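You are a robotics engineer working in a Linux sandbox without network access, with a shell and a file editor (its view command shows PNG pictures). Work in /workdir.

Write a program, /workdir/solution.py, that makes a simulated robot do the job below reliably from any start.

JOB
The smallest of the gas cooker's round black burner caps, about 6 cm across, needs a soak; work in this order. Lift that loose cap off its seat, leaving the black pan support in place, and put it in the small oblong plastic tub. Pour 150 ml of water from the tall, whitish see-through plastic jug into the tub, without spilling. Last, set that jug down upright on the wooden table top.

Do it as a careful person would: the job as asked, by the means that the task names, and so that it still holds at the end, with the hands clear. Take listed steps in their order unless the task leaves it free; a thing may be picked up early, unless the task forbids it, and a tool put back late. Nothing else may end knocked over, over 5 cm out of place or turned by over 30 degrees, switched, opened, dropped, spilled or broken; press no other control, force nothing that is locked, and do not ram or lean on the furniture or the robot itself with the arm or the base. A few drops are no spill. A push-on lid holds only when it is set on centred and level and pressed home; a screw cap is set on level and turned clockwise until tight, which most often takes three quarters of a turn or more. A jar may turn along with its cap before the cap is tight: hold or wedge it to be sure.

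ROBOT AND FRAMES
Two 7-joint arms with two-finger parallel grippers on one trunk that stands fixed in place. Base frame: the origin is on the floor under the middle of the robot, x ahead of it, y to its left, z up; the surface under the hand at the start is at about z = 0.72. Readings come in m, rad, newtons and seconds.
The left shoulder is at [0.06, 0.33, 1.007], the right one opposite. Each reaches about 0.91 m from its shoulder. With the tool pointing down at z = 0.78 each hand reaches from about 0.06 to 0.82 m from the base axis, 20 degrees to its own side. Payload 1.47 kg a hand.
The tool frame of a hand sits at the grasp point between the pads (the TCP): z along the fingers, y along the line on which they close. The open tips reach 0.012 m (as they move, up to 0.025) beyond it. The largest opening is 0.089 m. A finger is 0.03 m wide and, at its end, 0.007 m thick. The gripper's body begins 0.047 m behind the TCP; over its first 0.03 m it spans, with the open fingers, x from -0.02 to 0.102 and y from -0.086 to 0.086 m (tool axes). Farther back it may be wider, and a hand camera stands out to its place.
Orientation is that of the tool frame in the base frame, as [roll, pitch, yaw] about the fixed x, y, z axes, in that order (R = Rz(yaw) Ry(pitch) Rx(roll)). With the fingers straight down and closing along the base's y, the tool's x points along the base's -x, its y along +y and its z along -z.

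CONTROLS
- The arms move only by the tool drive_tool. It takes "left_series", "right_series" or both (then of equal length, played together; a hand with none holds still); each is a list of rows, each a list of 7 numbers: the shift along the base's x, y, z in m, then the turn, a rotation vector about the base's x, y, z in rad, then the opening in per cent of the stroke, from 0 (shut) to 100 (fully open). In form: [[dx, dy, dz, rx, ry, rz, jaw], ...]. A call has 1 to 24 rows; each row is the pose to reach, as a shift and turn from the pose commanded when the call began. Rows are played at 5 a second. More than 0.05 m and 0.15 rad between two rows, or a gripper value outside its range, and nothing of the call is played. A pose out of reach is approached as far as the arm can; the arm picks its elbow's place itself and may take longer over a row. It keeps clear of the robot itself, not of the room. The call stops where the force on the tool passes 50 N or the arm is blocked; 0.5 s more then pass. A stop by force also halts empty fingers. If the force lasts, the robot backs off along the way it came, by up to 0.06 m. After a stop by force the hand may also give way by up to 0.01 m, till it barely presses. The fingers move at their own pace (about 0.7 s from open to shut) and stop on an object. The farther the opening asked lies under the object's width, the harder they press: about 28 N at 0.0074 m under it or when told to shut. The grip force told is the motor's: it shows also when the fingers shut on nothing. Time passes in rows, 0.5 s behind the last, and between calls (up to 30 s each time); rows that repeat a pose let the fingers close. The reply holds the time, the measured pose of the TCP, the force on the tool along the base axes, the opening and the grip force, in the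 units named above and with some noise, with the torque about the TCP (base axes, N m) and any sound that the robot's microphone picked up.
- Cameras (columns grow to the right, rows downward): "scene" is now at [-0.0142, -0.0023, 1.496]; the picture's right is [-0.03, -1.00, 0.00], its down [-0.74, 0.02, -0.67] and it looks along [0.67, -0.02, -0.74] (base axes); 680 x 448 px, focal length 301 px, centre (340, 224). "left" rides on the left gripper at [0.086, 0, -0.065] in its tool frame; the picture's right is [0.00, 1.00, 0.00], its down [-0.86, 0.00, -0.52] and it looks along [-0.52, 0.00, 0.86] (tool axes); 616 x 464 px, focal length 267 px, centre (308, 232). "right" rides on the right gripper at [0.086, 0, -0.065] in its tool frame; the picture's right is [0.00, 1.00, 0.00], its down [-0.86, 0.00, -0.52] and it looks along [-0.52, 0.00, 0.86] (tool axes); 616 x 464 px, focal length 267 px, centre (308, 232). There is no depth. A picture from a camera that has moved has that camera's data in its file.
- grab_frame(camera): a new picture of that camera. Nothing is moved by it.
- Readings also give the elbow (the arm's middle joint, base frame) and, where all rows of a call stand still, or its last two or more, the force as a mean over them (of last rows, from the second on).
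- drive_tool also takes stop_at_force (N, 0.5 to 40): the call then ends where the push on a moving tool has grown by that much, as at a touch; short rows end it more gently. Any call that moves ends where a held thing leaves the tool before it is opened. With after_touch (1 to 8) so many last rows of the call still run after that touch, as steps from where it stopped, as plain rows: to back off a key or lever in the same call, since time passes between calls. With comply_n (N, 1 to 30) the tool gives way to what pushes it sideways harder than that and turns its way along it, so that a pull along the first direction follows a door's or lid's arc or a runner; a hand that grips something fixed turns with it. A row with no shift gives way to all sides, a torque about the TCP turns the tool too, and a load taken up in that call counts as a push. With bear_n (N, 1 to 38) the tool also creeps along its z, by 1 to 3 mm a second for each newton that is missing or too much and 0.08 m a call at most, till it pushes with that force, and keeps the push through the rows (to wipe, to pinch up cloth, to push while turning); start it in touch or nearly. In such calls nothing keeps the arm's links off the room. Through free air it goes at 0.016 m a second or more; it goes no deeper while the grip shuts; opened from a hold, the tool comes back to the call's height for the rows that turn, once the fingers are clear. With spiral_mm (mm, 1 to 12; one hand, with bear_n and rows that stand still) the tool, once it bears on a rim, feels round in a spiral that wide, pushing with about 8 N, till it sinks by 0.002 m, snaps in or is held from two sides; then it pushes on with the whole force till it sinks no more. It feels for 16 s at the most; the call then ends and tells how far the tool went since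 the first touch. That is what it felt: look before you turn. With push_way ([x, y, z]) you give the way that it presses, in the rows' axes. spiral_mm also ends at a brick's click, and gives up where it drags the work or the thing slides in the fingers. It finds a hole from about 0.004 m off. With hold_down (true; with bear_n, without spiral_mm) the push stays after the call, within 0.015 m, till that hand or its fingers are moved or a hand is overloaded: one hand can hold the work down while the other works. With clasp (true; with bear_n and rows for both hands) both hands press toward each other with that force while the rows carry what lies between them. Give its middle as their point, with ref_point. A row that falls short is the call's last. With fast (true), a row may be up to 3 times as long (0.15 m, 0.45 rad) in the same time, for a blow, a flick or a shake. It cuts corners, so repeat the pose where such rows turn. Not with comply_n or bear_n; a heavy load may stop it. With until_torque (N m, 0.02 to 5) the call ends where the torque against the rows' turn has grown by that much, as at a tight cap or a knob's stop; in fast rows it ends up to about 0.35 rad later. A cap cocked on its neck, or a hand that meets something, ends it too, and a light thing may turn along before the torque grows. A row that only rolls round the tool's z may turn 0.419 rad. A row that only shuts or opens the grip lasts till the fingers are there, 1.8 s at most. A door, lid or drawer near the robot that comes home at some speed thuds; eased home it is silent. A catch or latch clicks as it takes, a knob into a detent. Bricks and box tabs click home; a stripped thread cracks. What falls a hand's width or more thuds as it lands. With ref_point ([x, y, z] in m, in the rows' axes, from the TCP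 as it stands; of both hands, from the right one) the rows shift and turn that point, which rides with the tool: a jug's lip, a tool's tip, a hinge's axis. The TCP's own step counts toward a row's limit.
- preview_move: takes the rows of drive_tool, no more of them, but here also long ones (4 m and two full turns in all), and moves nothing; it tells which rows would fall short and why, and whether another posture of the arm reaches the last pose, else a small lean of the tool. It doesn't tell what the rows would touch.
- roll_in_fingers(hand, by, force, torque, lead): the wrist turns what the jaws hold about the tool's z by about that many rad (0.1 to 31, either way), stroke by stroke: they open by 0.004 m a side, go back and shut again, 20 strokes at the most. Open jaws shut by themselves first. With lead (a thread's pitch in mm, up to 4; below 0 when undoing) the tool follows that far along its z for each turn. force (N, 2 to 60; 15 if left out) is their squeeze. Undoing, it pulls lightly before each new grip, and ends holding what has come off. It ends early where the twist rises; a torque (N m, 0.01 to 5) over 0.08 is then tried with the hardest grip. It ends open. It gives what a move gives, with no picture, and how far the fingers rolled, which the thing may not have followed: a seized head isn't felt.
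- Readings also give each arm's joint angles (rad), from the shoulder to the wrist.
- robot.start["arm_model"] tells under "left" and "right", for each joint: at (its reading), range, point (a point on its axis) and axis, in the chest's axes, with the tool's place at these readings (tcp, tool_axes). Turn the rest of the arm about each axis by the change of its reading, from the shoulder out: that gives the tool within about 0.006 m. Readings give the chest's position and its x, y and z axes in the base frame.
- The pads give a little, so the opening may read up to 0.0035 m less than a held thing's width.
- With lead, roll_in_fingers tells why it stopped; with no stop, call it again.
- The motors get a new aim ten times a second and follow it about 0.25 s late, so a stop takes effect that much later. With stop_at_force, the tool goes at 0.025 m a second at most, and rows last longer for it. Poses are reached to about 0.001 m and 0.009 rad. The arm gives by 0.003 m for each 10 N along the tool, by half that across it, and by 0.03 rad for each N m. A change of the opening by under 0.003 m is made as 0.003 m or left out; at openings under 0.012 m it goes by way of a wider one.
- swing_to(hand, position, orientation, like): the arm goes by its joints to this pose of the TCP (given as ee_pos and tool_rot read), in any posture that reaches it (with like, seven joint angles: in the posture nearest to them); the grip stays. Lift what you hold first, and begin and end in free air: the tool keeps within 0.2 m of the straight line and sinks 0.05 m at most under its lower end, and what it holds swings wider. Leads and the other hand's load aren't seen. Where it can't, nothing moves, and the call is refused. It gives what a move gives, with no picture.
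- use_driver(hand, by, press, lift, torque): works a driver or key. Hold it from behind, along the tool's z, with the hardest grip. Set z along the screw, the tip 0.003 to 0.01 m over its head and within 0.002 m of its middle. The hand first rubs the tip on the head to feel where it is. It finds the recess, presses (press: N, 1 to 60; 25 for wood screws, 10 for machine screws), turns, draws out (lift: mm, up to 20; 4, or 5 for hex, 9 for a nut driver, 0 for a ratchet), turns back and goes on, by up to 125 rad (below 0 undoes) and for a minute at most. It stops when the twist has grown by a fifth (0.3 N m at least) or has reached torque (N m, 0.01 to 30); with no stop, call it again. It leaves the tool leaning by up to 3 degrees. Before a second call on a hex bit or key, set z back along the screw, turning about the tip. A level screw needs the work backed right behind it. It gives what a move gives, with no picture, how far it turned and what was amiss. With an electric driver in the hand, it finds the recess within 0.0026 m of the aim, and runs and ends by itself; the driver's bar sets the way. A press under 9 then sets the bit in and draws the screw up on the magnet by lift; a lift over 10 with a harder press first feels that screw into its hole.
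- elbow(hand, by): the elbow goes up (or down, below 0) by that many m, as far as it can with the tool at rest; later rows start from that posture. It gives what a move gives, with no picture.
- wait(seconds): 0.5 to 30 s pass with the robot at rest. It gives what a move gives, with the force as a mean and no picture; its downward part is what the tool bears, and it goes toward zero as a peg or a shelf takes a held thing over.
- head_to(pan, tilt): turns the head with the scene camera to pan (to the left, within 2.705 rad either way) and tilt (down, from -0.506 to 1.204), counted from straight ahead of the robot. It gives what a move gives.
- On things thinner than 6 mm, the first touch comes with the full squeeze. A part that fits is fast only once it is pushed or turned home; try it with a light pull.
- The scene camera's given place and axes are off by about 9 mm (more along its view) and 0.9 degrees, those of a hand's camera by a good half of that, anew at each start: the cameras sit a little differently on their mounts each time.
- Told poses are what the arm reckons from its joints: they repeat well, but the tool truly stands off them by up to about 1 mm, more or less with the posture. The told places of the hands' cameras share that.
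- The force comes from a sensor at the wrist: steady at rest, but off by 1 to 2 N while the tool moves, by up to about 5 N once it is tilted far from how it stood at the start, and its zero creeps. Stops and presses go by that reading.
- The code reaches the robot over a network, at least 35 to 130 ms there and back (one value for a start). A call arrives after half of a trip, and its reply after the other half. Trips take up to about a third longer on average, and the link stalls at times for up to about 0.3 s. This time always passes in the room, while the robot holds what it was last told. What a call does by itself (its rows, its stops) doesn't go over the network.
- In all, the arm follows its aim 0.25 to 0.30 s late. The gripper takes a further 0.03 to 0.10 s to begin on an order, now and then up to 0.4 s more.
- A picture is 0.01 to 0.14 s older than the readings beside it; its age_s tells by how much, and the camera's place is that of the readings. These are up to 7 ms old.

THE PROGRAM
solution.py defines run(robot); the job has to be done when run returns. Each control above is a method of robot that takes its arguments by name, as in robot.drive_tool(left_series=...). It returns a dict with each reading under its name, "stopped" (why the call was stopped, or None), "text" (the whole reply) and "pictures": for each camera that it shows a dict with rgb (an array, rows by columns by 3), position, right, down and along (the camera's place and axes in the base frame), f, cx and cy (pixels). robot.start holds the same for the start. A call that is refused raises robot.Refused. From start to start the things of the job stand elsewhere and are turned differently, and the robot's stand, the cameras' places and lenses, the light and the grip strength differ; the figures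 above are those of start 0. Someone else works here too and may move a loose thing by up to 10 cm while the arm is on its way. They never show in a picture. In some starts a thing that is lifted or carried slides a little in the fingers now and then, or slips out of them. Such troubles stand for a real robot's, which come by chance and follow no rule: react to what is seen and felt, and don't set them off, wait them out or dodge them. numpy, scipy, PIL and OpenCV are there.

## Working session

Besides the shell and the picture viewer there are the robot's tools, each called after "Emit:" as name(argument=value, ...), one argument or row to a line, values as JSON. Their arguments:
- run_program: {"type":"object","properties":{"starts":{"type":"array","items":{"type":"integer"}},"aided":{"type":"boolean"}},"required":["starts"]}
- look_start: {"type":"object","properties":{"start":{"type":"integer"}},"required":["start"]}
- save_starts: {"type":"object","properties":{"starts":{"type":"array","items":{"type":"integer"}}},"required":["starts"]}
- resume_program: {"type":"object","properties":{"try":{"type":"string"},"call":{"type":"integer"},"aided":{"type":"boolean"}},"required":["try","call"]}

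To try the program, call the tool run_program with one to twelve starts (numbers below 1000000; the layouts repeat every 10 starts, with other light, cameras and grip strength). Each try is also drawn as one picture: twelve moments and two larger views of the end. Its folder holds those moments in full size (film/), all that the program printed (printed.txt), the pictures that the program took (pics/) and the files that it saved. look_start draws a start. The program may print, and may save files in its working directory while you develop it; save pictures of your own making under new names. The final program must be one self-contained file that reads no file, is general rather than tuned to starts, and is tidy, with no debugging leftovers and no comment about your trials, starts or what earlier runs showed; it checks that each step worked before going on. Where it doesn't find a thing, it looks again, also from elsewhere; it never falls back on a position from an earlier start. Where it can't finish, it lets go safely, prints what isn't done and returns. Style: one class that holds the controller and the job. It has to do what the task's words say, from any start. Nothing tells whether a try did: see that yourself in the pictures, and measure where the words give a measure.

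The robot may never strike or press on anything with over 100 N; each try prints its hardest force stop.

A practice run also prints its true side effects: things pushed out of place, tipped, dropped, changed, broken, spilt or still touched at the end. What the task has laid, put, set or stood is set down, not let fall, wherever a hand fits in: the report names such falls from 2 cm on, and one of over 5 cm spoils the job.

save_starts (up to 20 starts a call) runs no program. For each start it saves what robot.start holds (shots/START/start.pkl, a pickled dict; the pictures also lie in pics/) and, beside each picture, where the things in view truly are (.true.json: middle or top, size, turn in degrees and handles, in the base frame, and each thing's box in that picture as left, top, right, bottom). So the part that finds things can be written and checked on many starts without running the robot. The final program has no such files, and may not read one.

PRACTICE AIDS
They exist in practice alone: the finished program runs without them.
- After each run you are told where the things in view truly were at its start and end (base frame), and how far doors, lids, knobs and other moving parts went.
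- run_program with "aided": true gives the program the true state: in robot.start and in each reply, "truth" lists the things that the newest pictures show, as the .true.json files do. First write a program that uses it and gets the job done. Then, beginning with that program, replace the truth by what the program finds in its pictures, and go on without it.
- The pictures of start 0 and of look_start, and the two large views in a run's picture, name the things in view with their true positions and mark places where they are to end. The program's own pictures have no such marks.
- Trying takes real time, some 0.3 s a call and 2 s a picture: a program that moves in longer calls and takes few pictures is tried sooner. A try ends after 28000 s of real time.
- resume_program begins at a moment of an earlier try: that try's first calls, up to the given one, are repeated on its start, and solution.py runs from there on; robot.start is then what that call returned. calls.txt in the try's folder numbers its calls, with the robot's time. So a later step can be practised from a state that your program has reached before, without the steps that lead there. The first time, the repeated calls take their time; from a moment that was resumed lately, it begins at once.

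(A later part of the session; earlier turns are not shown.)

```bash
cd /workdir && sed -n 830,1260p dev/core.py
```

```text
            for near, _ in found[:5]:
                cap, share = fit([view], CAP, near, np.array([0.01] * 3 + [slant, slant, 1e-4]), reach=10)
                face = sample(view["clear"], project(view, moved(cap, ring(0.015, 0.005)))[None]).mean()
                score = share * min(0.5 + face, 1) - handicap
                if score > merit:
                    best, merit = cap, score
        if best is None:
            raise RuntimeError("the hand camera does not show the cap")
        self.cap = pose(moved(best, 0.0055 * UP) - 0.0055 * UP)

    def hover(self, hand):
        """Holds the open fingers over the cap, with the jug out of the way there and on the way out."""
        grasp = self.grasp_pose(hand)
        self.clear_jug_from(hand, [self.tool(hand), grasp] + self.way_out(hand, grasp) * self.seated(), 0.012)
        self.roll_toward(hand, grasp)
        self.jaw[hand] = ROUND_CAP if self.on_table() or self.seated() else CLOSE_TO_CAP
        top = 2 * self.cap[2, 3] - self.floor_height() + 0.011
        self.move(hand, at_height(grasp, 0.036 + max(top, self.tub[2, 3] + 0.03 if self.on_table() else PRONG_TOP)))

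    def slide_cap(self, hand):
        """Slides the cap toward a roomy gap with the shut fingertips on it, as far as the bars let them go."""
        place = self.cap[:3, 3]
        goal = moved(self.burner, toward_roomy_gap(*moved(np.linalg.inv(self.burner), place)[:2]))
        shift = (goal - place) * [1, 1, 0]
        axes = max((self.from_above(hand, p, CAP_YAW)[:3, :3] for p in (place, goal)), key=lambda m: m[2, 2])

        def share(offset):
            way = [pose(place + offset + k * shift, axes) for k in np.linspace(0, 1, 21)]
            free = [np.linalg.norm(self.bars_from(m), axis=1).min() > BAR_RADIUS + 0.018 for m in way]
            return (np.cumprod(free).sum() - 1) / 20

        offsets = [d + 0.011 * UP for d in grid([0.027, 0.027, 0], 0.003) if np.linalg.norm(d) < 0.028]
        offset = max(offsets, key=lambda d: np.linalg.norm(shift) * share(d) - 0.4 * np.linalg.norm(d[:2]))
        if share(offset) <= 0:
            raise RuntimeError("the fingertips do not get at the cap")
        shift *= share(offset)
        top = pose(place + offset, axes) @ pose([0, 0, -0.012 - finger_advance(0)])
        above = at_height(top, self.tool(hand)[2, 3])
        self.clear_jug_from(hand, [above, pose(shift) @ above], 0.012)
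        self.grip(hand, SHUT)
        self.move(hand, above, step=0.015)
        if self.feel(hand, raised(top, -0.02), step=0.004, force=2.0):
            self.play(hand, self.path(hand, [pose(shift) @ self.tool(hand)], 0.003, 0.1), bear_n=4.0)
            self.cap = at_height(pose(place + shift), HOB)
        self.move(hand, at_height(self.tool(hand), above[2, 3]), step=0.015)

    def close_on_cap(self, hand):
        """Lowers the fingers past the cap's rim, as far as what it lies on lets them, shuts them and lifts."""
        grasp = self.grasp_pose(hand)
        advance = finger_advance(2 * CAP_RADIUS) - finger_advance(self.opening(hand))
        grasp = grasp @ pose([0, 0, 0.006 + CAP_RADIUS * abs(grasp[2, 1]) - 0.012 - finger_advance(2 * CAP_RADIUS)])
        self.move(hand, at_height(grasp, 0.025 + (self.tub[2, 3] + 0.035 if self.on_table() else PRONG_TOP)))
        if self.feel(hand, grasp if self.seated() else at_height(grasp, self.floor_height() + 0.008), step=0.003):
            if self.tool(hand)[2, 3] > grasp[2, 3] + 0.008:
                self.move(hand, raised(grasp, 0.08), step=0.015)
                raise RuntimeError("the fingers met something beside the cap")
            self.move(hand, raised(self.tool(hand), advance))
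        self.grip(hand, SHUT)
        self.cap_hand = hand
        if not self.holds_cap():
            self.cap_hand = None
            self.grip(hand, CLOSE_TO_CAP)
            raise RuntimeError("the fingers did not close on the cap")
        lifted = at_height(self.tool(hand), self.carry_height(self.on_table()))
        self.move(hand, raised(self.tool(hand), 0.008), raised(self.tool(hand), 0.016), lifted, step=0.009)
        if not self.on_table():
            self.move(hand, *self.way_out(hand, lifted), step=0.03)

    def way_out(self, hand, start):
        """The way off the cooker, with the hand's flat side to the jug, and down toward the table."""
        x, y, _ = self.burner[:3, 3]
        lane, high = max(start[1, 3], y + 0.004), self.carry_height(False)
        places = [(start[0, 3], lane, high), (x - 0.2, lane, high), (x - 0.28, lane - 0.035, self.carry_height(True))]
        return [self.from_above(hand, place, -np.pi / 2) for place in places]

    def carry_height(self, over_table):
        """The height of the tool that carries the cap just clear of the tub, or of the pan support."""
        return 0.031 + (self.tub[2, 3] + TUB_HEIGHT if over_table else PRONG_TOP)

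    def roomy_yaw(self, hand, place, yaws, penalties=0.0):
        """Of the yaws within the wrist's range, the one that keeps the lowered hand clearest of things."""
        yaws = np.asarray(yaws, float)
        rooms = [min(0.07, self.room(moved(upright(place[:3, 3], yaw), HAND_OUTLINE))) for yaw in yaws]
        strain = np.abs(wrap(yaws - self.bearing(hand, place) - (0.15 if hand == "right" else -0.15)))
        return float(yaws[np.argmax(np.array(rooms) - penalties - 0.002 * strain - (strain > 2.85))])

    def deliver_cap(self):
        """Lays the held cap in the tub, or on the table for the other hand if the tub is out of reach."""
        hand = self.cap_hand
        for _ in range(4):
            if self.stretch(hand, self.tub) > REACH_DOWN:
                self.put_cap_down()
                return
            askew = np.tile(np.radians(np.arange(-25, 26, 5)), 2)
            yaws = yaw_of(self.tub) + askew + np.repeat([0, np.pi], len(askew) // 2)
            yaw = self.roomy_yaw(hand, self.tub, yaws, 0.03 * np.abs(askew))
            self.bring_cap(self.from_above(hand, self.tub[:3, 3], yaw))
            if self.check_tub_below():
                self.lay_cap(self.from_above(hand, self.tub[:3, 3] + 0.002 * UP, yaw))
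                return
        raise RuntimeError("the tub keeps moving")

    def check_tub_below(self):
        """Whether the tub is still under the held cap. Where it is hidden, the hand backs off to look."""
        for _ in range(2):
            with suppress(RuntimeError):
                return self.find_tub()
            self.move(self.cap_hand, pose([-0.05, 0, 0.08]) @ self.tool(self.cap_hand), step=0.03)
        return self.find_tub()

    def put_cap_down(self):
        """Lays a held cap on a bare part of the table, between the hands."""
        hand = self.cap_hand
        if hand and self.holds_cap():
            spot = self.bare_spot([0.37, 0.15], 0.09)
            floor = self.from_above(hand, spot, self.roomy_yaw(hand, pose(spot), ALL_ROUND))
            self.bring_cap(floor)
            self.lay_cap(floor)

    def bring_cap(self, floor):
        """Carries the cap low over the table to above a place, turning it where the hand has room."""
        hand, height = self.cap_hand, self.carry_height(True)
        start = at_height(self.tool(hand), height)
        if self.burner is not None:
            start[0, 3] = min(start[0, 3], self.burner[0, 3] - 0.25)
        self.follow_jug()
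        self.clear_jug_from(hand, [start, pose(start[:3, 3], floor[:3, :3]), floor])
        self.move(hand, start, step=0.02)
        self.roll_toward(hand, floor)
        self.move(hand, at_height(floor, height), step=0.03)

    def lay_cap(self, floor):
        """Lowers the cap until it is felt to touch, and lets go."""
        hand = self.cap_hand
        resting = floor @ pose([0, 0, -0.012 - finger_advance(2 * CAP_RADIUS)])
        self.move(hand, at_height(resting, self.tool(hand)[2, 3]), raised(resting, TUB_HEIGHT + 0.007), step=0.02)
        touched = self.feel(hand, raised(resting, 0.026), step=0.005, force=3.0)
        if touched or not self.feel(hand, raised(resting, -0.012)) or not self.holds_cap():
            self.move(hand, at_height(floor, self.carry_height(True)), step=0.02)
            raise RuntimeError("the cap did not come to rest where it should")
        self.grip(hand, CLOSE_TO_CAP)
        self.cap, self.cap_hand = pose(floor[:3, 3]), None
        self.move(hand, raised(self.tool(hand), 0.06), step=0.015)

    # ----------------------------------------------------------------------------------- the jug

    def held_jug(self):
        return self.tool("left") @ self.jug_in_hand

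    def holding(self, jug):
        """The tool pose that puts the held jug in a pose."""
        return jug @ np.linalg.inv(self.jug_in_hand)

    def pinches_handle(self):
        return abs(self.opening("left") - HANDLE_WIDTH) < 0.003

    def check_jug(self):
        """A handle that has slid past the pads may still hang on a finger, so the weight decides."""
        if self.jug_in_hand is not None and not self.pinches_handle() and self.load() < self.unladen + EMPTY_JUG / 2:
            self.jug_in_hand = None
            raise RuntimeError("the jug has left the hand")

    def grip_is_sound(self):
        """Whether the handle, when it was last seen, was still well within the pads."""
        return self.pinches_handle() and np.linalg.norm(moved(self.jug_in_hand, HANDLE_GRIP[:3, 3])) < 0.013

    def refine_jug(self, guess, reach, yaws):
        """The standing jug's pose as the left camera shows it. The handle counts as much as the whole."""
        view = self.look("left")
        body, _ = search([view], JUG_BODY, [guess], [reach, reach, 0], 0.008)
        turned = [upright(body[:3, 3], yaw_of(guess) + yaw) for yaw in yaws]
        near, _ = max((search([view], JUG, [m], [0.012, 0.012, 0.004], 0.004) for m in turned),
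                      key=lambda r: r[1] + contrast(view, JUG_HANDLE, r[0], np.zeros((1, 3)), 0.003)[0])
        jug, share = fit([view], JUG, near, np.array([0.005, 0.005, 0.003, 0.002, 0.002, 0.1]), reach=12)
        if share < 0.5:
            raise RuntimeError("the hand camera does not show the jug")
        return upright(jug[:3, 3], yaw_of(jug))

    def take_jug(self):
        """Grips the upright part of the handle from the side, just under its bend, and lifts the jug.

        A jug that has slid in the fingers is first stood back where it came from, and taken anew.
        """
        if self.jug_in_hand is not None:
            self.watch_jug()
            if self.grip_is_sound():
                return
            self.put_jug_back()
        self.park("left")
        self.follow_jug()
        self.move("left", self.jug @ pose([0.02, 0.22, 0.06]) @ HANDLE_GRIP)
        jug = self.refine_jug(self.jug, 0.12, np.radians(np.arange(-60, 61, 7.5)))
        for gap in (0.13, 0.06):
            for _ in range(3):
                self.jaw["left"] = OPEN if gap > 0.1 else ROUND_HANDLE
                self.move("left", jug @ pose([0, gap, 0]) @ HANDLE_GRIP, step=0.025)
                before, jug = jug, self.refine_jug(jug, 0.016, np.radians([-6, -3, 0, 3, 6]))
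                if apart(jug, before) < 0.005:
                    break
        self.jug = jug
        self.move("left", jug @ pose([0, 0.045, 0]) @ HANDLE_GRIP, step=0.01)
        self.unladen = self.load()
        if self.feel("left", jug @ HANDLE_GRIP, step=0.004, force=3.0):
            raise RuntimeError("the fingers met something beside the handle")
        self.grip("left", SHUT)
        if not self.pinches_handle():
            self.grip("left", ROUND_HANDLE)
            raise RuntimeError("the fingers did not close on the handle")
        self.jug_in_hand = np.linalg.inv(HANDLE_GRIP)
        self.move("left", raised(self.tool("left"), 0.01), raised(self.tool("left"), 0.04), step=0.008)
        if self.volume is None:
            self.volume = self.expected = self.load() - self.unladen - EMPTY_JUG
        self.watch_jug()

    def watch_jug(self):
        """Measures how the jug sits in the fingers now, and gives the view that shows it."""
        self.check_jug()
        view = self.look("left")
        spread, pivot = np.array([0.002, 0.003, 0.004, 0.04, 0.025, 0.04]), HANDLE_GRIP[:3, 3]
        jug, share = fit([view], JUG, self.held_jug(), spread, pivot, reach=16)
        if share < 0.7:
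            slides = [pose([0, y, 0]) @ pose(pivot, turn([roll, 0, 0])) @ pose(-pivot) @ pose(axes=turn([0, 0, spin]))
                      for y in (-0.008, 0, 0.008) for roll in (-0.12, 0, 0.12) for spin in (-0.2, -0.1, 0, 0.1)]
            jug, share = best_fit([view], JUG, [jug] + [self.held_jug() @ m for m in slides], spread, pivot, reach=16)
        if share < 0.45:
            raise RuntimeError("the hand camera does not show how the jug is held")
        self.jug_in_hand = np.linalg.inv(self.tool("left")) @ jug
        return view

    def carry_jug(self, goal):
        """Takes the held jug to a pose, high enough to pass over the cooker and the tub."""
        jug = self.held_jug()
        targets = [goal]
        if apart(jug, goal) > 0.05:
            height = max(jug[2, 3], goal[2, 3], PRONG_TOP + 0.02)
            targets = [at_height(jug, height), at_height(goal, height), goal]
        self.move("left", *map(self.holding, targets), step=0.025, angle=0.07)
        self.check_jug()

    def right_jug(self):
        """Tips the held jug back where it is, high enough for its foot to swing over the tub."""
        jug, here = self.held_jug(), self.tool("left")
        if tilt_of(jug) > 2 * CARRY_TILT:
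            high = at_height(here, max(here[2, 3], self.tub[2, 3] + TUB_HEIGHT + 0.23))
            level = self.holding(upright(jug[:3, 3], yaw_of(jug), CARRY_TILT))
            self.move("left", high, pose(high[:3, 3], level[:3, :3]), step=0.02, angle=0.09)

    def headings(self, jug_at):
        """Headings for a held jug, of which jug_at gives the pose, those first that suit the arm best."""
        def strain(heading):
            wrist = jug_at(heading) @ HANDLE_GRIP @ pose([0, 0, -0.25])
            return abs(self.stretch("left", wrist) - 0.38)
        return sorted(np.radians(np.arange(-90, 21, 10)), key=strain)

    def stand_jug(self):
        """Stands the held jug on a bare part of the table."""
        self.check_jug()
        if self.jug_in_hand is None:
            return
        self.right_jug()
        for _ in range(3):
            spot = self.bare_spot([0.44, 0.12], 0.085)
            options = (upright(spot, heading) for heading in self.headings(lambda h: upright(spot, h)))
            goal = next((m for m in options if self.reaches("left", self.holding(raised(m, 0.14)), self.holding(m))),
                        None)
            if goal is None:
                raise RuntimeError("the arm does not reach a free place on the table")
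            self.carry_jug(raised(goal, TUB_HEIGHT + 0.03))
            self.find_tub()
            if apart(self.tub, goal) > 0.175:
                break
        self.lower_jug(goal)

    def put_jug_back(self):
        """Frees the left hand by standing the jug where it was taken from."""
        if self.jug_in_hand is not None:
            self.right_jug()
            self.carry_jug(raised(self.jug, 0.04))
            self.lower_jug(self.jug)
            self.park("left")

    def lower_jug(self, goal):
        """Lowers the jug until it is felt to stand, lets go and takes the hand away."""
        self.watch_jug()
        self.carry_jug(raised(goal, 0.014))
        if not self.feel("left", self.holding(raised(goal, -0.015)), step=0.0015, force=2.0):
            self.carry_jug(raised(goal, 0.08))
            raise RuntimeError("the jug did not come to rest")
        self.jug = upright(self.held_jug()[:3, 3], yaw_of(self.held_jug()))
        self.grip("left", ROUND_HANDLE)
        self.jug_in_hand = None
        free = self.jug @ pose([0, 0, -0.002]) @ HANDLE_GRIP
        self.move("left", free, free @ pose([0, 0, -0.07]), step=0.01)

    # --------------------------------------------------------------------------------- the water

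    def pouring(self, heading, tilt):
        """The jug's pose with its lip over the tub, as low as it clears the rim and the table."""
        lip = self.tub[:3, 3] - 0.012 * np.array([np.cos(heading), np.sin(heading), 0])
        jug = upright(lip, heading, tilt) @ pose(-JUG_LIP)
        x, y, z = moved(np.linalg.inv(self.tub) @ jug, JUG_SKIN).T
        over_tub = (np.abs(x) < 0.075) & (np.abs(y) < 0.103)
        return raised(jug, (np.where(over_tub, TUB_HEIGHT, 0.004) - z).max() + 0.013 + 0.02 * np.cos(tilt) ** 2)

    def tip_to(self, tilt, angle=0.09):
        """Tips the jug over the tub, keeping its heading and its lip's place."""
        now, heading = tilt_of(self.held_jug()), yaw_of(self.held_jug())
        tilts = np.linspace(now, tilt, int(abs(tilt - now) / angle) + 2)[1:]
        self.move("left", *(self.holding(self.pouring(heading, t)) for t in tilts), angle=0.14)
        self.check_jug()

    def face_tub(self):
        """Brings the jug to the tub, nearly upright, from a side where it has room to lie down."""
        headings = self.headings(lambda h: self.pouring(h, 0.7))
        rooms = {h: self.room(moved(self.pouring(h, 1.3), JUG["parts"][0])) for h in headings}
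        for heading in sorted(headings, key=lambda h: rooms[h] < min(0.05, max(rooms[h] for h in headings[:4]))):
            way = [self.pouring(heading, tilt) for tilt in (CARRY_TILT, 0.8, 1.45)]
            if self.reaches("left", *map(self.holding, [at_height(way[0], PRONG_TOP + 0.02)] + way)):
                self.carry_jug(way[0])
                return
        raise RuntimeError("the arm cannot tip the jug over the tub")

    def check_aim(self):
        self.watch_jug()
        if not self.grip_is_sound():
            raise RuntimeError("the handle has slid in the fingers")
        if not self.find_tub():
            raise RuntimeError("the tub was moved")

    def read_water(self):
        """Measures the water by its line, sought near what weight and flow tell; failing that, by those."""
        self.tip_to(READ_TILT)
        load = self.load()
        guess = self.expected if self.tare is None else (self.expected + load - self.tare) / 2
        doubt = 45 if self.line_seen else 90
        view = self.watch_jug()
        for count in range(2, 7):
            view["rgb"] += (self.look("left")["rgb"] - view["rgb"]) / count
            seen = water_in_view(view, self.held_jug(), guess - doubt, guess + doubt)
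            if seen is not None:
                break
        now = guess if seen is None else seen
        self.poured += self.volume - (now if self.line_seen else guess)
        if self.line_seen:
            self.crest_error += brim_tilt(self.expected) - brim_tilt(now)
        self.volume, self.expected, self.tare = now, now, load - now
        self.line_seen |= seen is not None

    def pour(self):
        """Pours most of the amount, measures what went, and tops up until it is right."""
        self.take_jug()
        self.right_jug()
        self.find_tub()
        self.face_tub()
        self.check_aim()
        for _ in range(6):
            self.read_water()
            missing = WANTED - self.poured
            if missing < 4:
                return
            self.dispense(missing - 20 if missing > 50 else missing)
        raise RuntimeError("the water does not run as it should")

    def dispense(self, amount):
        """Tips the jug until, by the flow law, the amount has run out."""
        goal = self.volume - amount
        self.tip_to(brim_tilt(self.volume) + self.crest_error - np.radians(5))
        self.check_aim()
        aim = brim_tilt(goal - 10) + self.crest_error
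        while self.expected > goal + 1 and aim < np.pi / 2:
            clock, tilt = self.state["clock"], tilt_of(self.held_jug())
            excess, missing = self.expected - capacity(tilt - self.crest_error), self.expected - goal
            if excess < missing + 4:
                self.tip_to(aim, angle=0.012)
                aim += 0.003
            else:
                seconds = FLOW_TIME * np.log(excess / (excess - missing)) - 1.0
                if seconds < 0.5:
                    break
                self.call("wait", seconds=float(seconds))
            times = np.arange(clock, self.state["clock"], 0.05)
            for t in np.interp(times, [clock, self.state["clock"] - 0.5], [tilt, tilt_of(self.held_jug())]):
                self.expected -= max(self.expected - capacity(t - self.crest_error), 0) * 0.05 / FLOW_TIME

    # ----------------------------------------------------------------------------------- the end

    def finish(self):
        self.stand_jug()
        self.clear_view()
        jug, share = fit([self.look("left"), self.look("scene")], JUG, self.jug, np.array([0.005] * 3 + [0.02] * 3))
        if share < 0.4 or jug[2, 2] < 0.99 or abs(jug[2, 3] - self.tub[2, 3]) > 0.015:
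            raise RuntimeError("the jug is not seen standing on the table")


def run(robot):
    CapSoaker(robot).run()
```

```bash
cd /workdir && cat dev/tail.py && cat dev/build.sh && cat dev/x_drop.py && cat dev/ed.py && cp dev/core.py solution.py
```

```text
# ======================================================================== DEV ONLY
import pickle as _pk, time as _time, traceback as _tb, functools as _ft
np.set_printoptions(precision=4, suppress=True, linewidth=200)
_LOG = dict(calls=[], views=[], events=[])
_ME = []
def _clk():
    return _ME[0].state["clock"] if _ME else 0.0
_TXT = []
def _p(*a):
    line = "[%6.1f] " % _clk() + " ".join(map(str, a)); _TXT.append(line)
    if any(w in line for w in ("STOPPED", "REFUSED", "END")): print(line[:150])
def _d(m):
    return "(%.4f %.4f %.4f y%.1f t%.1f)" % (*m[:3, 3], np.degrees(yaw_of(m)), np.degrees(tilt_of(m)))
_fit0, _search0, _wiv0 = fit, search, water_in_view
_QUIET = [0]; _SH = []
def fit(views, shape, guess, spread, *a, **k):
    r = _fit0(views, shape, guess, spread, *a, **k); _SH.append(r[1])
    if not _QUIET[0]:
        _p("   fit", shape.get("name", "fingers"), [v.get("id") for v in views], _d(r[0]), "share %.2f" % r[1])
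        _LOG["events"].append(("fit", shape.get("name", "fingers"), [v.get("id") for v in views], r, guess))
    return r
def search(views, shape, guesses, reach, step):
    r = _search0(views, shape, guesses, reach, step)
    if not _QUIET[0]:
        _p("   search", shape.get("name", "fingers"), _d(r[0]), "score %.2f" % r[1])
    return r
def water_in_view(view, jug, least, most):
    r = _wiv0(view, jug, least, most)
    _p("   WATER view", view.get("id"), "seen", r, "window %.0f..%.0f" % (least, most), "free", _wiv0(view, jug, 30, 1200))
    _LOG["events"].append(("water", view.get("id"), jug, r, least, most))
    return r

class _Proxy:
    def __init__(s, robot):
        if "_SNAP" in globals():
            if "left_ee_pos" not in robot.start: robot.start = robot.wait(seconds=0.5)
            robot.start["pictures"] = {h: robot.grab_frame(camera=h)["pictures"][h] for h in HANDS}
        s._r, s.start, s.Refused, s.n, s.truth = robot, robot.start, robot.Refused, 0, {}
        s.see(robot.start)
    def see(s, r):
        t = r.get("truth")
        if t:
            for th in (t["things"] if isinstance(t, dict) else t):
                s.truth[th["name"]] = th
    def __getattr__(s, name):
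        f = getattr(s._r, name)
        def g(**k):
            t0 = _time.time()
            s.n += 1
            try:
                r = f(**k)
            except s.Refused as e:
                _p("REFUSED", s.n, name, e); raise
            s.see(r)
            _LOG["calls"].append((s.n, name, k, {a: b for a, b in r.items() if a not in ("pictures", "truth")}, _time.time() - t0))
            if name == "preview_move":
                _p("PREVIEW", s.n, r["text"])
            elif r.get("stopped"):
                _p("touch" if "as was asked" in r["stopped"] else "STOPPED", s.n, name, r["stopped"][:34 if "as was asked" in r["stopped"] else 300], r.get("left_contact_force"), r.get("right_contact_force"))
            if name == "drive_tool" and ("sound" in r["text"].lower() or "thud" in r["text"].lower()):
                _p("SOUND", s.n, [l for l in r["text"].splitlines() if "sound" in l.lower() or "thud" in l.lower()])
            return r
        return g

class Dev(CapSoaker):
    def __init__(s, robot):
        s.jug_in_hand = s.tub = s.cap_hand = None; super().__init__(_Proxy(robot)); _ME.append(s)
    def calibrate(s, hand):
        _QUIET[0] += 1
        try:
            super().calibrate(hand)
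        finally:
            _QUIET[0] -= 1
        m = np.linalg.inv(s.told_mount[hand]) @ s.mount[hand]
        _p("   mount", hand, (m[:3, 3] * 1000).round(1), (turn_of(m[:3, :3]) * 1000).round(1), "share %.2f" % max(_SH[-7:]))
    def view(s, camera, picture):
        v = super().view(camera, picture); v["id"] = "%d_%s" % (s.robot.n, camera)
        _LOG["views"].append(dict(id=v["id"], camera=camera, pose=v["pose"], f=v["f"], centre=v["centre"], clock=_clk(),
            jpg=cv2.imencode(".png", np.ascontiguousarray(np.asarray(picture["rgb"], np.uint8)[..., ::-1]))[1],
            state={a: b for a, b in s.state.items() if a not in ("pictures", "truth")}, truth=dict(s.robot.truth),
            jug_in_hand=s.jug_in_hand, tub=s.tub, ref=dict(clear=v['clear'])))
        for old in _LOG['views'][:-4]: _pack(old)
        return v
    def sight(s, shape, *a):
        _QUIET[0] += 1
        try:
            r = super().sight(shape, *a)
        finally:
            _QUIET[0] -= 1
        _p("   sight", shape["name"], r[0]["id"], _d(r[1]))
        return r
    def feel(s, hand, target, **k):
        if hand == "left" and s.jug_in_hand is not None: s.laden = np.mean([s.load() for _ in range(2)])
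        return super().feel(hand, target, **k)
    def grip(s, hand, jaw):
        held = hand == "left" and s.jug_in_hand is not None and jaw == ROUND_HANDLE and hasattr(s, "laden")
        super().grip(hand, jaw)
        if held: _p("END set-down weight %.1f volume %.1f" % (s.laden - np.mean([s.load() for _ in range(2)]), s.volume))
    def tr(s):
        return " ".join("%s %s y%s t%s" % (n.split()[-1], np.round(t["centre"], 4), t.get("yaw"), t.get("tilt")) for n, t in s.robot.truth.items()
                        if n in ("small burner cap", "clear plastic tub", "plastic jug"))
    def joints(s):
        return "L%s R%s" % (np.round(s.state["left_joint angles"], 2), np.round(s.state["right_joint angles"], 2))

def _wrap(name):
    f = getattr(Dev, name)
    def g(s, *a, **k):
        _p(">", name, "call", s.robot.n, *[_d(x) if getattr(x, "shape", 0) == (4, 4) else x for x in a if not isinstance(x, (list, dict))])
        _LOG.setdefault("snaps", []).append((s.robot.n, name, _pk.dumps({a_: b_ for a_, b_ in s.__dict__.items() if a_ not in ("robot", "state", "troubles", "brightest", "room_map", "table_red") and not callable(b_)})))
        try:
            r = f(s, *a, **k)
        except Exception as e:
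            _p("!", name, repr(e), s.joints()); raise
        extra = ""
        if name == "read_water": extra = "volume %.1f tare %.1f poured %.1f crest %.2f" % (s.volume, s.tare, s.poured, np.degrees(s.crest_error))
        if name in ("refine_cap", "slide_cap", "close_on_cap"): extra = _d(s.cap) + " " + s.tr()[:48] + " tool %s" % s.tool("right")[:3, 3]
        if name == "dispense": extra = "expected %.1f" % s.expected
        if name == "take_jug": extra = "END volume %s opening %.4f" % (s.volume, s.opening("left"))
        if name == "watch_jug": extra = "in hand %s rpy %s open %.4f" % ((moved(s.jug_in_hand, HANDLE_GRIP[:3, 3]) * 1000).round(1), np.degrees(turn_of((HANDLE_GRIP @ s.jug_in_hand)[:3, :3])).round(1), s.opening("left"))
        if name in ("find_tub", "survey"): extra = _d(s.tub) + " " + s.tr()
        if name in ("park", "roll_toward", "carry_jug", "tip_to", "take_cap", "lay_cap", "stand_jug", "bring_cap"): extra = s.joints()
        _p("<", name, r if isinstance(r, (bool, float, np.bool_)) else "", extra)
        return r
    setattr(Dev, name, g)
for _n in ("survey park roll_toward approach_cap refine_cap slide_cap close_on_cap hover find_tub cap_in_tub clear_jug_from take_cap deliver_cap bring_cap lay_cap take_jug watch_jug "
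           "carry_jug put_jug_back lower_jug stand_jug tip_to face_tub read_water dispense finish put_cap_down feel cap_into_tub pour").split():
    if hasattr(Dev, _n): _wrap(_n)

def _pack(v):
    r = v.pop("ref", None)
    if r is not None:
        v["clear"] = cv2.imencode(".png", (r["clear"] * 255).astype(np.uint8))[1]

def _save():
    for v in _LOG["views"]: _pack(v)
    _LOG["room"] = _ME[0].room_map; _LOG["table_red"] = _ME[0].table_red; _LOG["mount"] = _ME[0].mount
    open("dev.txt", "w").write("\n".join(_TXT) + "\n")
    _pk.dump(_LOG, open("log.pkl", "wb"))

def run(robot):
    t0 = _time.time()
    me = Dev(robot)
    if "_SNAP" in globals():
        import base64, zlib
        me.__dict__.update(_pk.loads(zlib.decompress(base64.b64decode(_SNAP))))
    try:
        _main(me)
    except Exception:
        print(_tb.format_exc())
    finally:
        import resource
        _p("END real %.0f s cpu %.0f mem %d" % (_time.time() - t0, _time.process_time(), resource.getrusage(resource.RUSAGE_SELF).ru_maxrss / 1000))
        _save()

def _main(me):
    me.run()
#!/bin/bash
# build.sh [main-snippet]
cd /workdir; cat dev/core.py dev/tail.py $@ > solution.py; python3 -c "import ast;ast.parse(open('solution.py').read())" && echo built

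def _main(me):
    """Practice of the recovery: the jaws are opened on the way out, then the program picks the cap up again."""
    rng = np.random.default_rng(int(abs(me.state["left_ee_pos"][0] * 1e4 + me.state["right_ee_pos"][1] * 3e4)) + int(me.brightest["left"].sum()) % 1000)
    me.attempt("survey", me.survey)
    def regain():
        if me.cap_hand and not me.holds_cap():
            me.cap_hand = None
        if me.cap_hand is None:
            me.clear_view(); me.find_tub()
            me.cap = me.sight_cap(); me.take_cap()
    for cycle in range(_CYCLES):
        ok = me.attempt("regain", regain, tries=4)
        _p("END cycle", cycle, ok, me.cap_hand)
        if not ok or me.cap_hand != "right" or cycle == _CYCLES - 1: break
        h = "right"
        me.cap = pose(me.burner[:3, 3])
        start = at_height(me.grasp_pose(h), me.carry_height(False))
        way = me.way_out(h, start)
        try:
            me.move(h, at_height(me.tool(h), me.carry_height(False)), step=0.01)
            me.roll_toward(h, way[1])
            me.move(h, way[1], way[0], start, step=0.03)
        except RuntimeError:
            continue
        poses = me.path(h, way, 0.03, 0.13)
        rows = me.rows(h, me.tool(h), poses)
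        k = int(rng.integers(5, 13))
        for r in rows[k:]: r[6] = 100.0
        me.call("drive_tool", right_series=rows[:min(k + 4, 14)]); me.jaw[h] = OPEN
        me.look("scene"); me.look(h)
        t = me.robot.truth["small burner cap"]
        _p("END dropped at x %.3f" % (poses[k][0, 3] - me.burner[0, 3]), (np.array(t["centre"]) - me.burner[:3, 3]).round(3), "tilt", t.get("tilt"))
_CYCLES = 4
class Ed:
    def __init__(s,f='/workdir/dev/core.py'): s.f=f; s.s=open(f).read()
    def rep(s,a,b,n=1):
        assert s.s.count(a)==n,(s.s.count(a),a)
        s.s=s.s.replace(a,b)
    def span(s,a,b,new):
        i=s.s.index(a); j=s.s.index(b,i+1); s.s=s.s[:i]+new+s.s[j:]
    def save(s): open(s.f,'w').write(s.s)
```

Emit:
run_program(
  starts=[100,101,102,103,104,105,106,107,108,109],
)

```text
start 100: the program ran to its end; ended at 148 s after 121 calls; force stops 0; side effects: none; picture: runs/018_start100/film.png
truly, at the start (base frame, m): small burner cap middle [0.701, -0.112, 0.83], turned 180.0 degrees; clear plastic tub middle [0.382, 0.004, 0.741], turned 163.0 degrees; plastic jug middle [0.62, 0.027, 0.937], turned -4.0 degrees; back left ring knob middle [0.567, 0.085, 0.767], turned to 0.0 degrees (shut 0.0, open 160.0); front left ring knob middle [0.567, 0.195, 0.767], turned to 0.0 degrees (shut 0.0, open 160.0); front right ring knob middle [0.567, -0.16, 0.767], turned to 0.0 degrees (shut 0.0, open 160.0); back right ring knob middle [0.567, -0.05, 0.767], turned to 0.0 degrees (shut 0.0, open 160.0)
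truly, at the end (base frame, m): clear plastic tub middle [0.383, 0.004, 0.741], turned 163.0 degrees; plastic jug middle [0.448, 0.183, 0.826], turned -9.0 degrees; milk jug middle [0.565, 0.635, 0.77], turned -80.0 degrees; front right ring knob middle [0.567, -0.16, 0.767], turned to 0.0 degrees (shut 0.0, open 160.0); bowl of boiled managu middle [0.655, 0.45, 0.76], turned 180.0 degrees; right table drawer middle [0.434, 0.48, 0.616], slid to -0.0 (shut 0.0, open 0.32); oven mitt middle [0.655, -0.677, 0.954]; front left ring knob middle [0.567, 0.195, 0.767], turned to 0.0 degrees (shut 0.0, open 160.0); salt dish middle [0.685, 0.63, 0.743], turned 180.0 degrees
truly, parts that move: back left ring knob turns from 0 (shut) to 160 (open) degrees: 0 at the start, 0 to 0 on the way, 0 at the end; front left ring knob turns from 0 (shut) to 160 (open) degrees: 0 at the start, 0 to 0 on the way, 0 at the end; front right ring knob turns from 0 (shut) to 160 (open) degrees: 0 at the start, 0 to 0 on the way, 0 at the end; back right ring knob turns from 0 (shut) to 160 (open) degrees: 0 at the start, 0 to 0 on the way, 0 at the end; right table drawer slides from 0 (shut) to 320 (open) mm: -0 at the start, -0 to -0 on the way, -0 at the end
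Done: the cap soaks in 149 ml and the jug stands on the table.

start 101: the program ran to its end; ended at 166 s after 128 calls; force stops 0; side effects: none; picture: runs/018_start101/film.png
truly, at the start (base frame, m): small burner cap middle [0.701, -0.062, 0.83], turned 180.0 degrees; clear plastic tub middle [0.285, 0.04, 0.741], turned -142.0 degrees; plastic jug middle [0.62, 0.077, 0.937], turned -4.0 degrees; front right ring knob middle [0.567, -0.11, 0.767], turned to 0.0 degrees (shut 0.0, open 160.0); back right ring knob middle [0.567, 0.0, 0.767], turned to 0.0 degrees (shut 0.0, open 160.0); back left ring knob middle [0.567, 0.135, 0.767], turned to 0.0 degrees (shut 0.0, open 160.0); front left ring knob middle [0.567, 0.245, 0.767], turned to 0.0 degrees (shut 0.0, open 160.0)
truly, at the end (base frame, m): clear plastic tub middle [0.285, 0.041, 0.741], turned -142.0 degrees; plastic jug middle [0.444, 0.137, 0.826], turned -20.0 degrees; milk jug middle [0.565, 0.685, 0.77], turned -80.0 degrees; bowl of boiled managu middle [0.655, 0.5, 0.76], turned 180.0 degrees; oven mitt middle [0.655, -0.627, 0.954]; front left ring knob middle [0.567, 0.245, 0.767], turned to 0.0 degrees (shut 0.0, open 160.0); front right ring knob middle [0.567, -0.11, 0.767], turned to 0.0 degrees (shut 0.0, open 160.0); right table drawer middle [0.434, 0.53, 0.616], slid to -0.0 (shut 0.0, open 0.32)
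truly, parts that move: front right ring knob turns from 0 (shut) to 160 (open) degrees: 0 at the start, 0 to 0 on the way, 0 at the end; back right ring knob turns from 0 (shut) to 160 (open) degrees: 0 at the start, 0 to 0 on the way, 0 at the end; back left ring knob turns from 0 (shut) to 160 (open) degrees: 0 at the start, 0 to 0 on the way, 0 at the end; front left ring knob turns from 0 (shut) to 160 (open) degrees: 0 at the start, 0 to 0 on the way, 0 at the end; right table drawer slides from 0 (shut) to 320 (open) mm: -0 at the start, -0 to -0 on the way, -0 at the end
Done: the cap soaks in 150 ml and the jug stands on the table.

start 102: the program ran to its end; ended at 196 s after 140 calls; force stops 0; side effects: none; picture: runs/018_start102/film.png
truly, at the start (base frame, m): small burner cap middle [0.701, -0.012, 0.83], turned 180.0 degrees; clear plastic tub middle [0.447, 0.44, 0.741], turned -34.0 degrees; plastic jug middle [0.62, 0.127, 0.937], turned -4.0 degrees; work table top [0.711, 0.69, 0.72], turned -180.0 degrees; oven mitt middle [0.656, -0.577, 0.954]
truly, at the end (base frame, m): clear plastic tub middle [0.447, 0.44, 0.741], turned -34.0 degrees; plastic jug middle [0.423, 0.125, 0.826], turned -20.0 degrees; oven mitt middle [0.656, -0.577, 0.954]; front left ring knob middle [0.567, 0.295, 0.767], turned to 0.0 degrees (shut 0.0, open 160.0); bowl of boiled managu middle [0.655, 0.55, 0.76], turned 180.0 degrees; milk jug middle [0.565, 0.735, 0.77], turned -80.0 degrees; right table drawer middle [0.434, 0.58, 0.616], slid to -0.0 (shut 0.0, open 0.32); back left ring knob middle [0.567, 0.185, 0.767], turned to 0.0 degrees (shut 0.0, open 160.0); front right ring knob middle [0.567, -0.06, 0.767], turned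 to 0.0 degrees (shut 0.0, open 160.0)
truly, parts that move: front left ring knob turns from 0 (shut) to 160 (open) degrees: 0 at the start, 0 to 0 on the way, 0 at the end; right table drawer slides from 0 (shut) to 320 (open) mm: -0 at the start, -0 to -0 on the way, -0 at the end; back left ring knob turns from 0 (shut) to 160 (open) degrees: 0 at the start, 0 to 0 on the way, 0 at the end; front right ring knob turns from 0 (shut) to 160 (open) degrees: 0 at the start, 0 to 0 on the way, 0 at the end; back right ring knob turns from 0 (shut) to 160 (open) degrees: 0 at the start, 0 to 0 on the way, 0 at the end
Done: the cap soaks in 153 ml and the jug stands on the table.

start 103: the program ran to its end; ended at 148 s after 120 calls; force stops 0; side effects: none; picture: runs/018_start103/film.png
truly, at the start (base frame, m): small burner cap middle [0.701, -0.062, 0.83], turned 180.0 degrees; clear plastic tub middle [0.366, 0.089, 0.741], turned -56.0 degrees; plastic jug middle [0.62, 0.077, 0.937], turned -4.0 degrees; front right ring knob middle [0.567, -0.11, 0.767], turned to 0.0 degrees (shut 0.0, open 160.0); back right ring knob middle [0.567, 0.0, 0.767], turned to 0.0 degrees (shut 0.0, open 160.0)
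truly, at the end (base frame, m): clear plastic tub middle [0.366, 0.089, 0.741], turned -56.0 degrees; plastic jug middle [0.462, 0.251, 0.826], turned 1.0 degrees; milk jug middle [0.565, 0.685, 0.77], turned -80.0 degrees; bowl of boiled managu middle [0.655, 0.5, 0.76], turned 180.0 degrees; oven mitt middle [0.655, -0.627, 0.954]; front left ring knob middle [0.567, 0.245, 0.767], turned to 0.0 degrees (shut 0.0, open 160.0); front right ring knob middle [0.567, -0.11, 0.767], turned to 0.0 degrees (shut 0.0, open 160.0); right table drawer middle [0.434, 0.53, 0.616], slid to -0.0 (shut 0.0, open 0.32)
truly, parts that move: front right ring knob turns from 0 (shut) to 160 (open) degrees: 0 at the start, 0 to 0 on the way, 0 at the end; back right ring knob turns from 0 (shut) to 160 (open) degrees: 0 at the start, 0 to 0 on the way, 0 at the end; front left ring knob turns from 0 (shut) to 160 (open) degrees: 0 at the start, 0 to 0 on the way, 0 at the end; right table drawer slides from 0 (shut) to 320 (open) mm: -0 at the start, -0 to -0 on the way, -0 at the end; back left ring knob turns from 0 (shut) to 160 (open) degrees: 0 at the start, 0 to 0 on the way, 0 at the end
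Done: the cap soaks in 148 ml and the jug stands on the table.

start 104: the program ran to its end; ended at 146 s after 115 calls; force stops 0; side effects: none; picture: runs/018_start104/film.png
truly, at the start (base frame, m): small burner cap middle [0.701, -0.062, 0.83], turned 180.0 degrees; clear plastic tub middle [0.468, 0.169, 0.741], turned 161.0 degrees; plastic jug middle [0.62, 0.077, 0.937], turned -4.0 degrees; back right ring knob middle [0.567, 0.0, 0.767], turned to 0.0 degrees (shut 0.0, open 160.0); front right ring knob middle [0.567, -0.11, 0.767], turned to 0.0 degrees (shut 0.0, open 160.0); back left ring knob middle [0.567, 0.135, 0.767], turned to 0.0 degrees (shut 0.0, open 160.0); front left ring knob middle [0.567, 0.245, 0.767], turned to 0.0 degrees (shut 0.0, open 160.0)
truly, at the end (base frame, m): clear plastic tub middle [0.468, 0.169, 0.741], turned 161.0 degrees; plastic jug middle [0.35, 0.015, 0.826], turned -43.0 degrees; milk jug middle [0.565, 0.685, 0.77], turned -80.0 degrees; bowl of boiled managu middle [0.655, 0.5, 0.76], turned 180.0 degrees; oven mitt middle [0.655, -0.627, 0.954]; front left ring knob middle [0.567, 0.245, 0.767], turned to 0.0 degrees (shut 0.0, open 160.0); front right ring knob middle [0.567, -0.11, 0.767], turned to 0.0 degrees (shut 0.0, open 160.0); right table drawer middle [0.434, 0.53, 0.616], slid to -0.0 (shut 0.0, open 0.32)
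truly, parts that move: back right ring knob turns from 0 (shut) to 160 (open) degrees: 0 at the start, 0 to 0 on the way, 0 at the end; front right ring knob turns from 0 (shut) to 160 (open) degrees: 0 at the start, 0 to 0 on the way, 0 at the end; back left ring knob turns from 0 (shut) to 160 (open) degrees: 0 at the start, 0 to 0 on the way, 0 at the end; front left ring knob turns from 0 (shut) to 160 (open) degrees: 0 at the start, 0 to 0 on the way, 0 at the end; right table drawer slides from 0 (shut) to 320 (open) mm: -0 at the start, -0 to -0 on the way, -0 at the end
Done: the cap soaks in 149 ml and the jug stands on the table.

start 105: the program ran to its end; ended at 136 s after 110 calls; force stops 0; side effects: none; picture: runs/018_start105/film.png
truly, at the start (base frame, m): small burner cap middle [0.701, -0.062, 0.83], turned 180.0 degrees; clear plastic tub middle [0.273, -0.133, 0.741], turned -26.0 degrees; plastic jug middle [0.62, 0.077, 0.937], turned -4.0 degrees; back left ring knob middle [0.567, 0.135, 0.767], turned to 0.0 degrees (shut 0.0, open 160.0); back right ring knob middle [0.567, 0.0, 0.767], turned to 0.0 degrees (shut 0.0, open 160.0)
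truly, at the end (base frame, m): clear plastic tub middle [0.273, -0.133, 0.741], turned -26.0 degrees; plastic jug middle [0.424, 0.125, 0.826], turned -20.0 degrees; milk jug middle [0.565, 0.685, 0.77], turned -80.0 degrees; bowl of boiled managu middle [0.655, 0.5, 0.76], turned 180.0 degrees; oven mitt middle [0.656, -0.627, 0.954]; front left ring knob middle [0.567, 0.245, 0.767], turned to 0.0 degrees (shut 0.0, open 160.0); front right ring knob middle [0.567, -0.11, 0.767], turned to 0.0 degrees (shut 0.0, open 160.0); right table drawer middle [0.434, 0.53, 0.616], slid to -0.0 (shut 0.0, open 0.32)
truly, parts that move: back left ring knob turns from 0 (shut) to 160 (open) degrees: 0 at the start, 0 to 0 on the way, 0 at the end; back right ring knob turns from 0 (shut) to 160 (open) degrees: 0 at the start, 0 to 0 on the way, 0 at the end; front left ring knob turns from 0 (shut) to 160 (open) degrees: 0 at the start, 0 to 0 on the way, 0 at the end; right table drawer slides from 0 (shut) to 320 (open) mm: -0 at the start, -0 to -0 on the way, -0 at the end; front right ring knob turns from 0 (shut) to 160 (open) degrees: 0 at the start, 0 to 0 on the way, 0 at the end
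Done: the cap soaks in 148 ml and the jug stands on the table.

start 106: the program ran to its end; ended at 204 s after 164 calls; force stops 0; side effects: none; picture: runs/018_start106/film.png
truly, at the start (base frame, m): small burner cap middle [0.751, -0.062, 0.83], turned 180.0 degrees; clear plastic tub middle [0.494, 0.083, 0.741], turned 45.0 degrees; plastic jug middle [0.67, 0.077, 0.937], turned -4.0 degrees; oven mitt middle [0.706, -0.627, 0.954]; back left ring knob middle [0.617, 0.135, 0.767], turned to 0.0 degrees (shut 0.0, open 160.0)
truly, at the end (base frame, m): clear plastic tub middle [0.494, 0.083, 0.741], turned 45.0 degrees; plastic jug middle [0.334, 0.225, 0.826], turned -41.0 degrees; milk jug middle [0.615, 0.685, 0.77], turned -80.0 degrees; bowl of boiled managu middle [0.705, 0.5, 0.76], turned 180.0 degrees; right table drawer middle [0.484, 0.53, 0.616], slid to -0.0 (shut 0.0, open 0.32); front left ring knob middle [0.617, 0.245, 0.767], turned to 0.0 degrees (shut 0.0, open 160.0); oven mitt middle [0.706, -0.627, 0.954]; front right ring knob middle [0.617, -0.11, 0.767], turned to 0.0 degrees (shut 0.0, open 160.0)
truly, parts that move: back left ring knob turns from 0 (shut) to 160 (open) degrees: 0 at the start, 0 to 0 on the way, 0 at the end; right table drawer slides from 0 (shut) to 320 (open) mm: -0 at the start, -0 to -0 on the way, -0 at the end; front left ring knob turns from 0 (shut) to 160 (open) degrees: 0 at the start, 0 to 0 on the way, 0 at the end; front right ring knob turns from 0 (shut) to 160 (open) degrees: 0 at the start, 0 to 0 on the way, 0 at the end; back right ring knob turns from 0 (shut) to 160 (open) degrees: 0 at the start, 0 to 0 on the way, 0 at the end
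Trouble in putting the cap in the tub: the right arm was stopped: stopped in row 10 (right hand): the held thing left the tool; the commanded pose is now the measured one
Trouble in putting the cap in the tub: the hand camera does not show the cap
Done: the cap soaks in 147 ml and the jug stands on the table.

start 107: the program ran to its end; ended at 139 s after 116 calls; force stops 0; side effects: none; picture: runs/018_start107/film.png
truly, at the start (base frame, m): small burner cap middle [0.701, -0.112, 0.83], turned 180.0 degrees; clear plastic tub middle [0.477, 0.024, 0.741], turned -122.0 degrees; plastic jug middle [0.62, 0.027, 0.937], turned -4.0 degrees; front left ring knob middle [0.567, 0.195, 0.767], turned to 0.0 degrees (shut 0.0, open 160.0); back left ring knob middle [0.567, 0.085, 0.767], turned to 0.0 degrees (shut 0.0, open 160.0); large burner cap middle [0.708, 0.151, 0.83], turned 180.0 degrees; front right ring knob middle [0.567, -0.16, 0.767], turned to 0.0 degrees (shut 0.0, open 160.0); back right ring knob middle [0.567, -0.05, 0.767], turned to 0.0 degrees (shut 0.0, open 160.0)
truly, at the end (base frame, m): clear plastic tub middle [0.477, 0.024, 0.741], turned -122.0 degrees; plastic jug middle [0.378, 0.207, 0.826], turned -19.0 degrees; milk jug middle [0.565, 0.635, 0.77], turned -80.0 degrees; front right ring knob middle [0.567, -0.16, 0.767], turned to 0.0 degrees (shut 0.0, open 160.0); bowl of boiled managu middle [0.655, 0.45, 0.76], turned 180.0 degrees; right table drawer middle [0.434, 0.48, 0.616], slid to -0.0 (shut 0.0, open 0.32); oven mitt middle [0.655, -0.677, 0.954]; front left ring knob middle [0.567, 0.195, 0.767], turned to 0.0 degrees (shut 0.0, open 160.0); salt dish middle [0.685, 0.63,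 0.743], turned 180.0 degrees
truly, parts that move: front left ring knob turns from 0 (shut) to 160 (open) degrees: 0 at the start, 0 to 0 on the way, 0 at the end; back left ring knob turns from 0 (shut) to 160 (open) degrees: 0 at the start, 0 to 0 on the way, 0 at the end; front right ring knob turns from 0 (shut) to 160 (open) degrees: 0 at the start, 0 to 0 on the way, 0 at the end; back right ring knob turns from 0 (shut) to 160 (open) degrees: 0 at the start, 0 to 0 on the way, 0 at the end; right table drawer slides from 0 (shut) to 320 (open) mm: -0 at the start, -0 to -0 on the way, -0 at the end
Done: the cap soaks in 160 ml and the jug stands on the table.

start 108: the program ran to its end; ended at 145 s after 119 calls; force stops 0; side effects: none; picture: runs/018_start108/film.png
truly, at the start (base frame, m): small burner cap middle [0.701, -0.062, 0.83], turned 180.0 degrees; clear plastic tub middle [0.378, -0.048, 0.741], turned 116.0 degrees; plastic jug middle [0.62, 0.077, 0.937], turned -4.0 degrees; front right ring knob middle [0.567, -0.11, 0.767], turned to 0.0 degrees (shut 0.0, open 160.0); back right ring knob middle [0.567, 0.0, 0.767], turned to 0.0 degrees (shut 0.0, open 160.0); back left ring knob middle [0.567, 0.135, 0.767], turned to 0.0 degrees (shut 0.0, open 160.0)
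truly, at the end (base frame, m): clear plastic tub middle [0.378, -0.048, 0.741], turned 116.0 degrees; plastic jug middle [0.429, 0.142, 0.826], turned -20.0 degrees; milk jug middle [0.565, 0.685, 0.77], turned -80.0 degrees; bowl of boiled managu middle [0.655, 0.5, 0.76], turned 180.0 degrees; oven mitt middle [0.655, -0.627, 0.954]; front left ring knob middle [0.567, 0.245, 0.767], turned to 0.0 degrees (shut 0.0, open 160.0); front right ring knob middle [0.567, -0.11, 0.767], turned to 0.0 degrees (shut 0.0, open 160.0); right table drawer middle [0.434, 0.53, 0.616], slid to -0.0 (shut 0.0, open 0.32)
truly, parts that move: front right ring knob turns from 0 (shut) to 160 (open) degrees: 0 at the start, 0 to 0 on the way, 0 at the end; back right ring knob turns from 0 (shut) to 160 (open) degrees: 0 at the start, 0 to 0 on the way, 0 at the end; back left ring knob turns from 0 (shut) to 160 (open) degrees: 0 at the start, 0 to 0 on the way, 0 at the end; front left ring knob turns from 0 (shut) to 160 (open) degrees: 0 at the start, 0 to 0 on the way, 0 at the end; right table drawer slides from 0 (shut) to 320 (open) mm: -0 at the start, -0 to -0 on the way, -0 at the end
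Done: the cap soaks in 149 ml and the jug stands on the table.

start 109: the program ran to its end; ended at 156 s after 122 calls; force stops 0; side effects: none; picture: runs/018_start109/film.png
truly, at the start (base frame, m): small burner cap middle [0.701, -0.112, 0.83], turned 180.0 degrees; clear plastic tub middle [0.493, 0.039, 0.741], turned 177.0 degrees; plastic jug middle [0.62, 0.027, 0.937], turned -4.0 degrees; oven mitt middle [0.655, -0.677, 0.954]; front left ring knob middle [0.567, 0.195, 0.767], turned to 0.0 degrees (shut 0.0, open 160.0); back left ring knob middle [0.567, 0.085, 0.767], turned to 0.0 degrees (shut 0.0, open 160.0); large burner cap middle [0.708, 0.151, 0.83], turned 180.0 degrees
truly, at the end (base frame, m): clear plastic tub middle [0.493, 0.039, 0.741], turned 177.0 degrees; plastic jug middle [0.365, 0.209, 0.826], turned -29.0 degrees; milk jug middle [0.565, 0.635, 0.77], turned -80.0 degrees; front right ring knob middle [0.567, -0.16, 0.767], turned to 0.0 degrees (shut 0.0, open 160.0); bowl of boiled managu middle [0.655, 0.45, 0.76], turned 180.0 degrees; right table drawer middle [0.434, 0.48, 0.616], slid to -0.0 (shut 0.0, open 0.32); oven mitt middle [0.655, -0.677, 0.954]; front left ring knob middle [0.567, 0.195, 0.767], turned to 0.0 degrees (shut 0.0, open 160.0); salt dish middle [0.685, 0.63, 0.743], turned 180.0 degrees
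truly, parts that move: front left ring knob turns from 0 (shut) to 160 (open) degrees: 0 at the start, 0 to 0 on the way, 0 at the end; back left ring knob turns from 0 (shut) to 160 (open) degrees: 0 at the start, 0 to 0 on the way, -0 at the end; right table drawer slides from 0 (shut) to 320 (open) mm: -0 at the start, -0 to -0 on the way, -0 at the end; front right ring knob turns from 0 (shut) to 160 (open) degrees: 0 at the start, 0 to 0 on the way, 0 at the end; back right ring knob turns from 0 (shut) to 160 (open) degrees: 0 at the start, 0 to 0 on the way, 0 at the end
Done: the cap soaks in 149 ml and the jug stands on the table.
```

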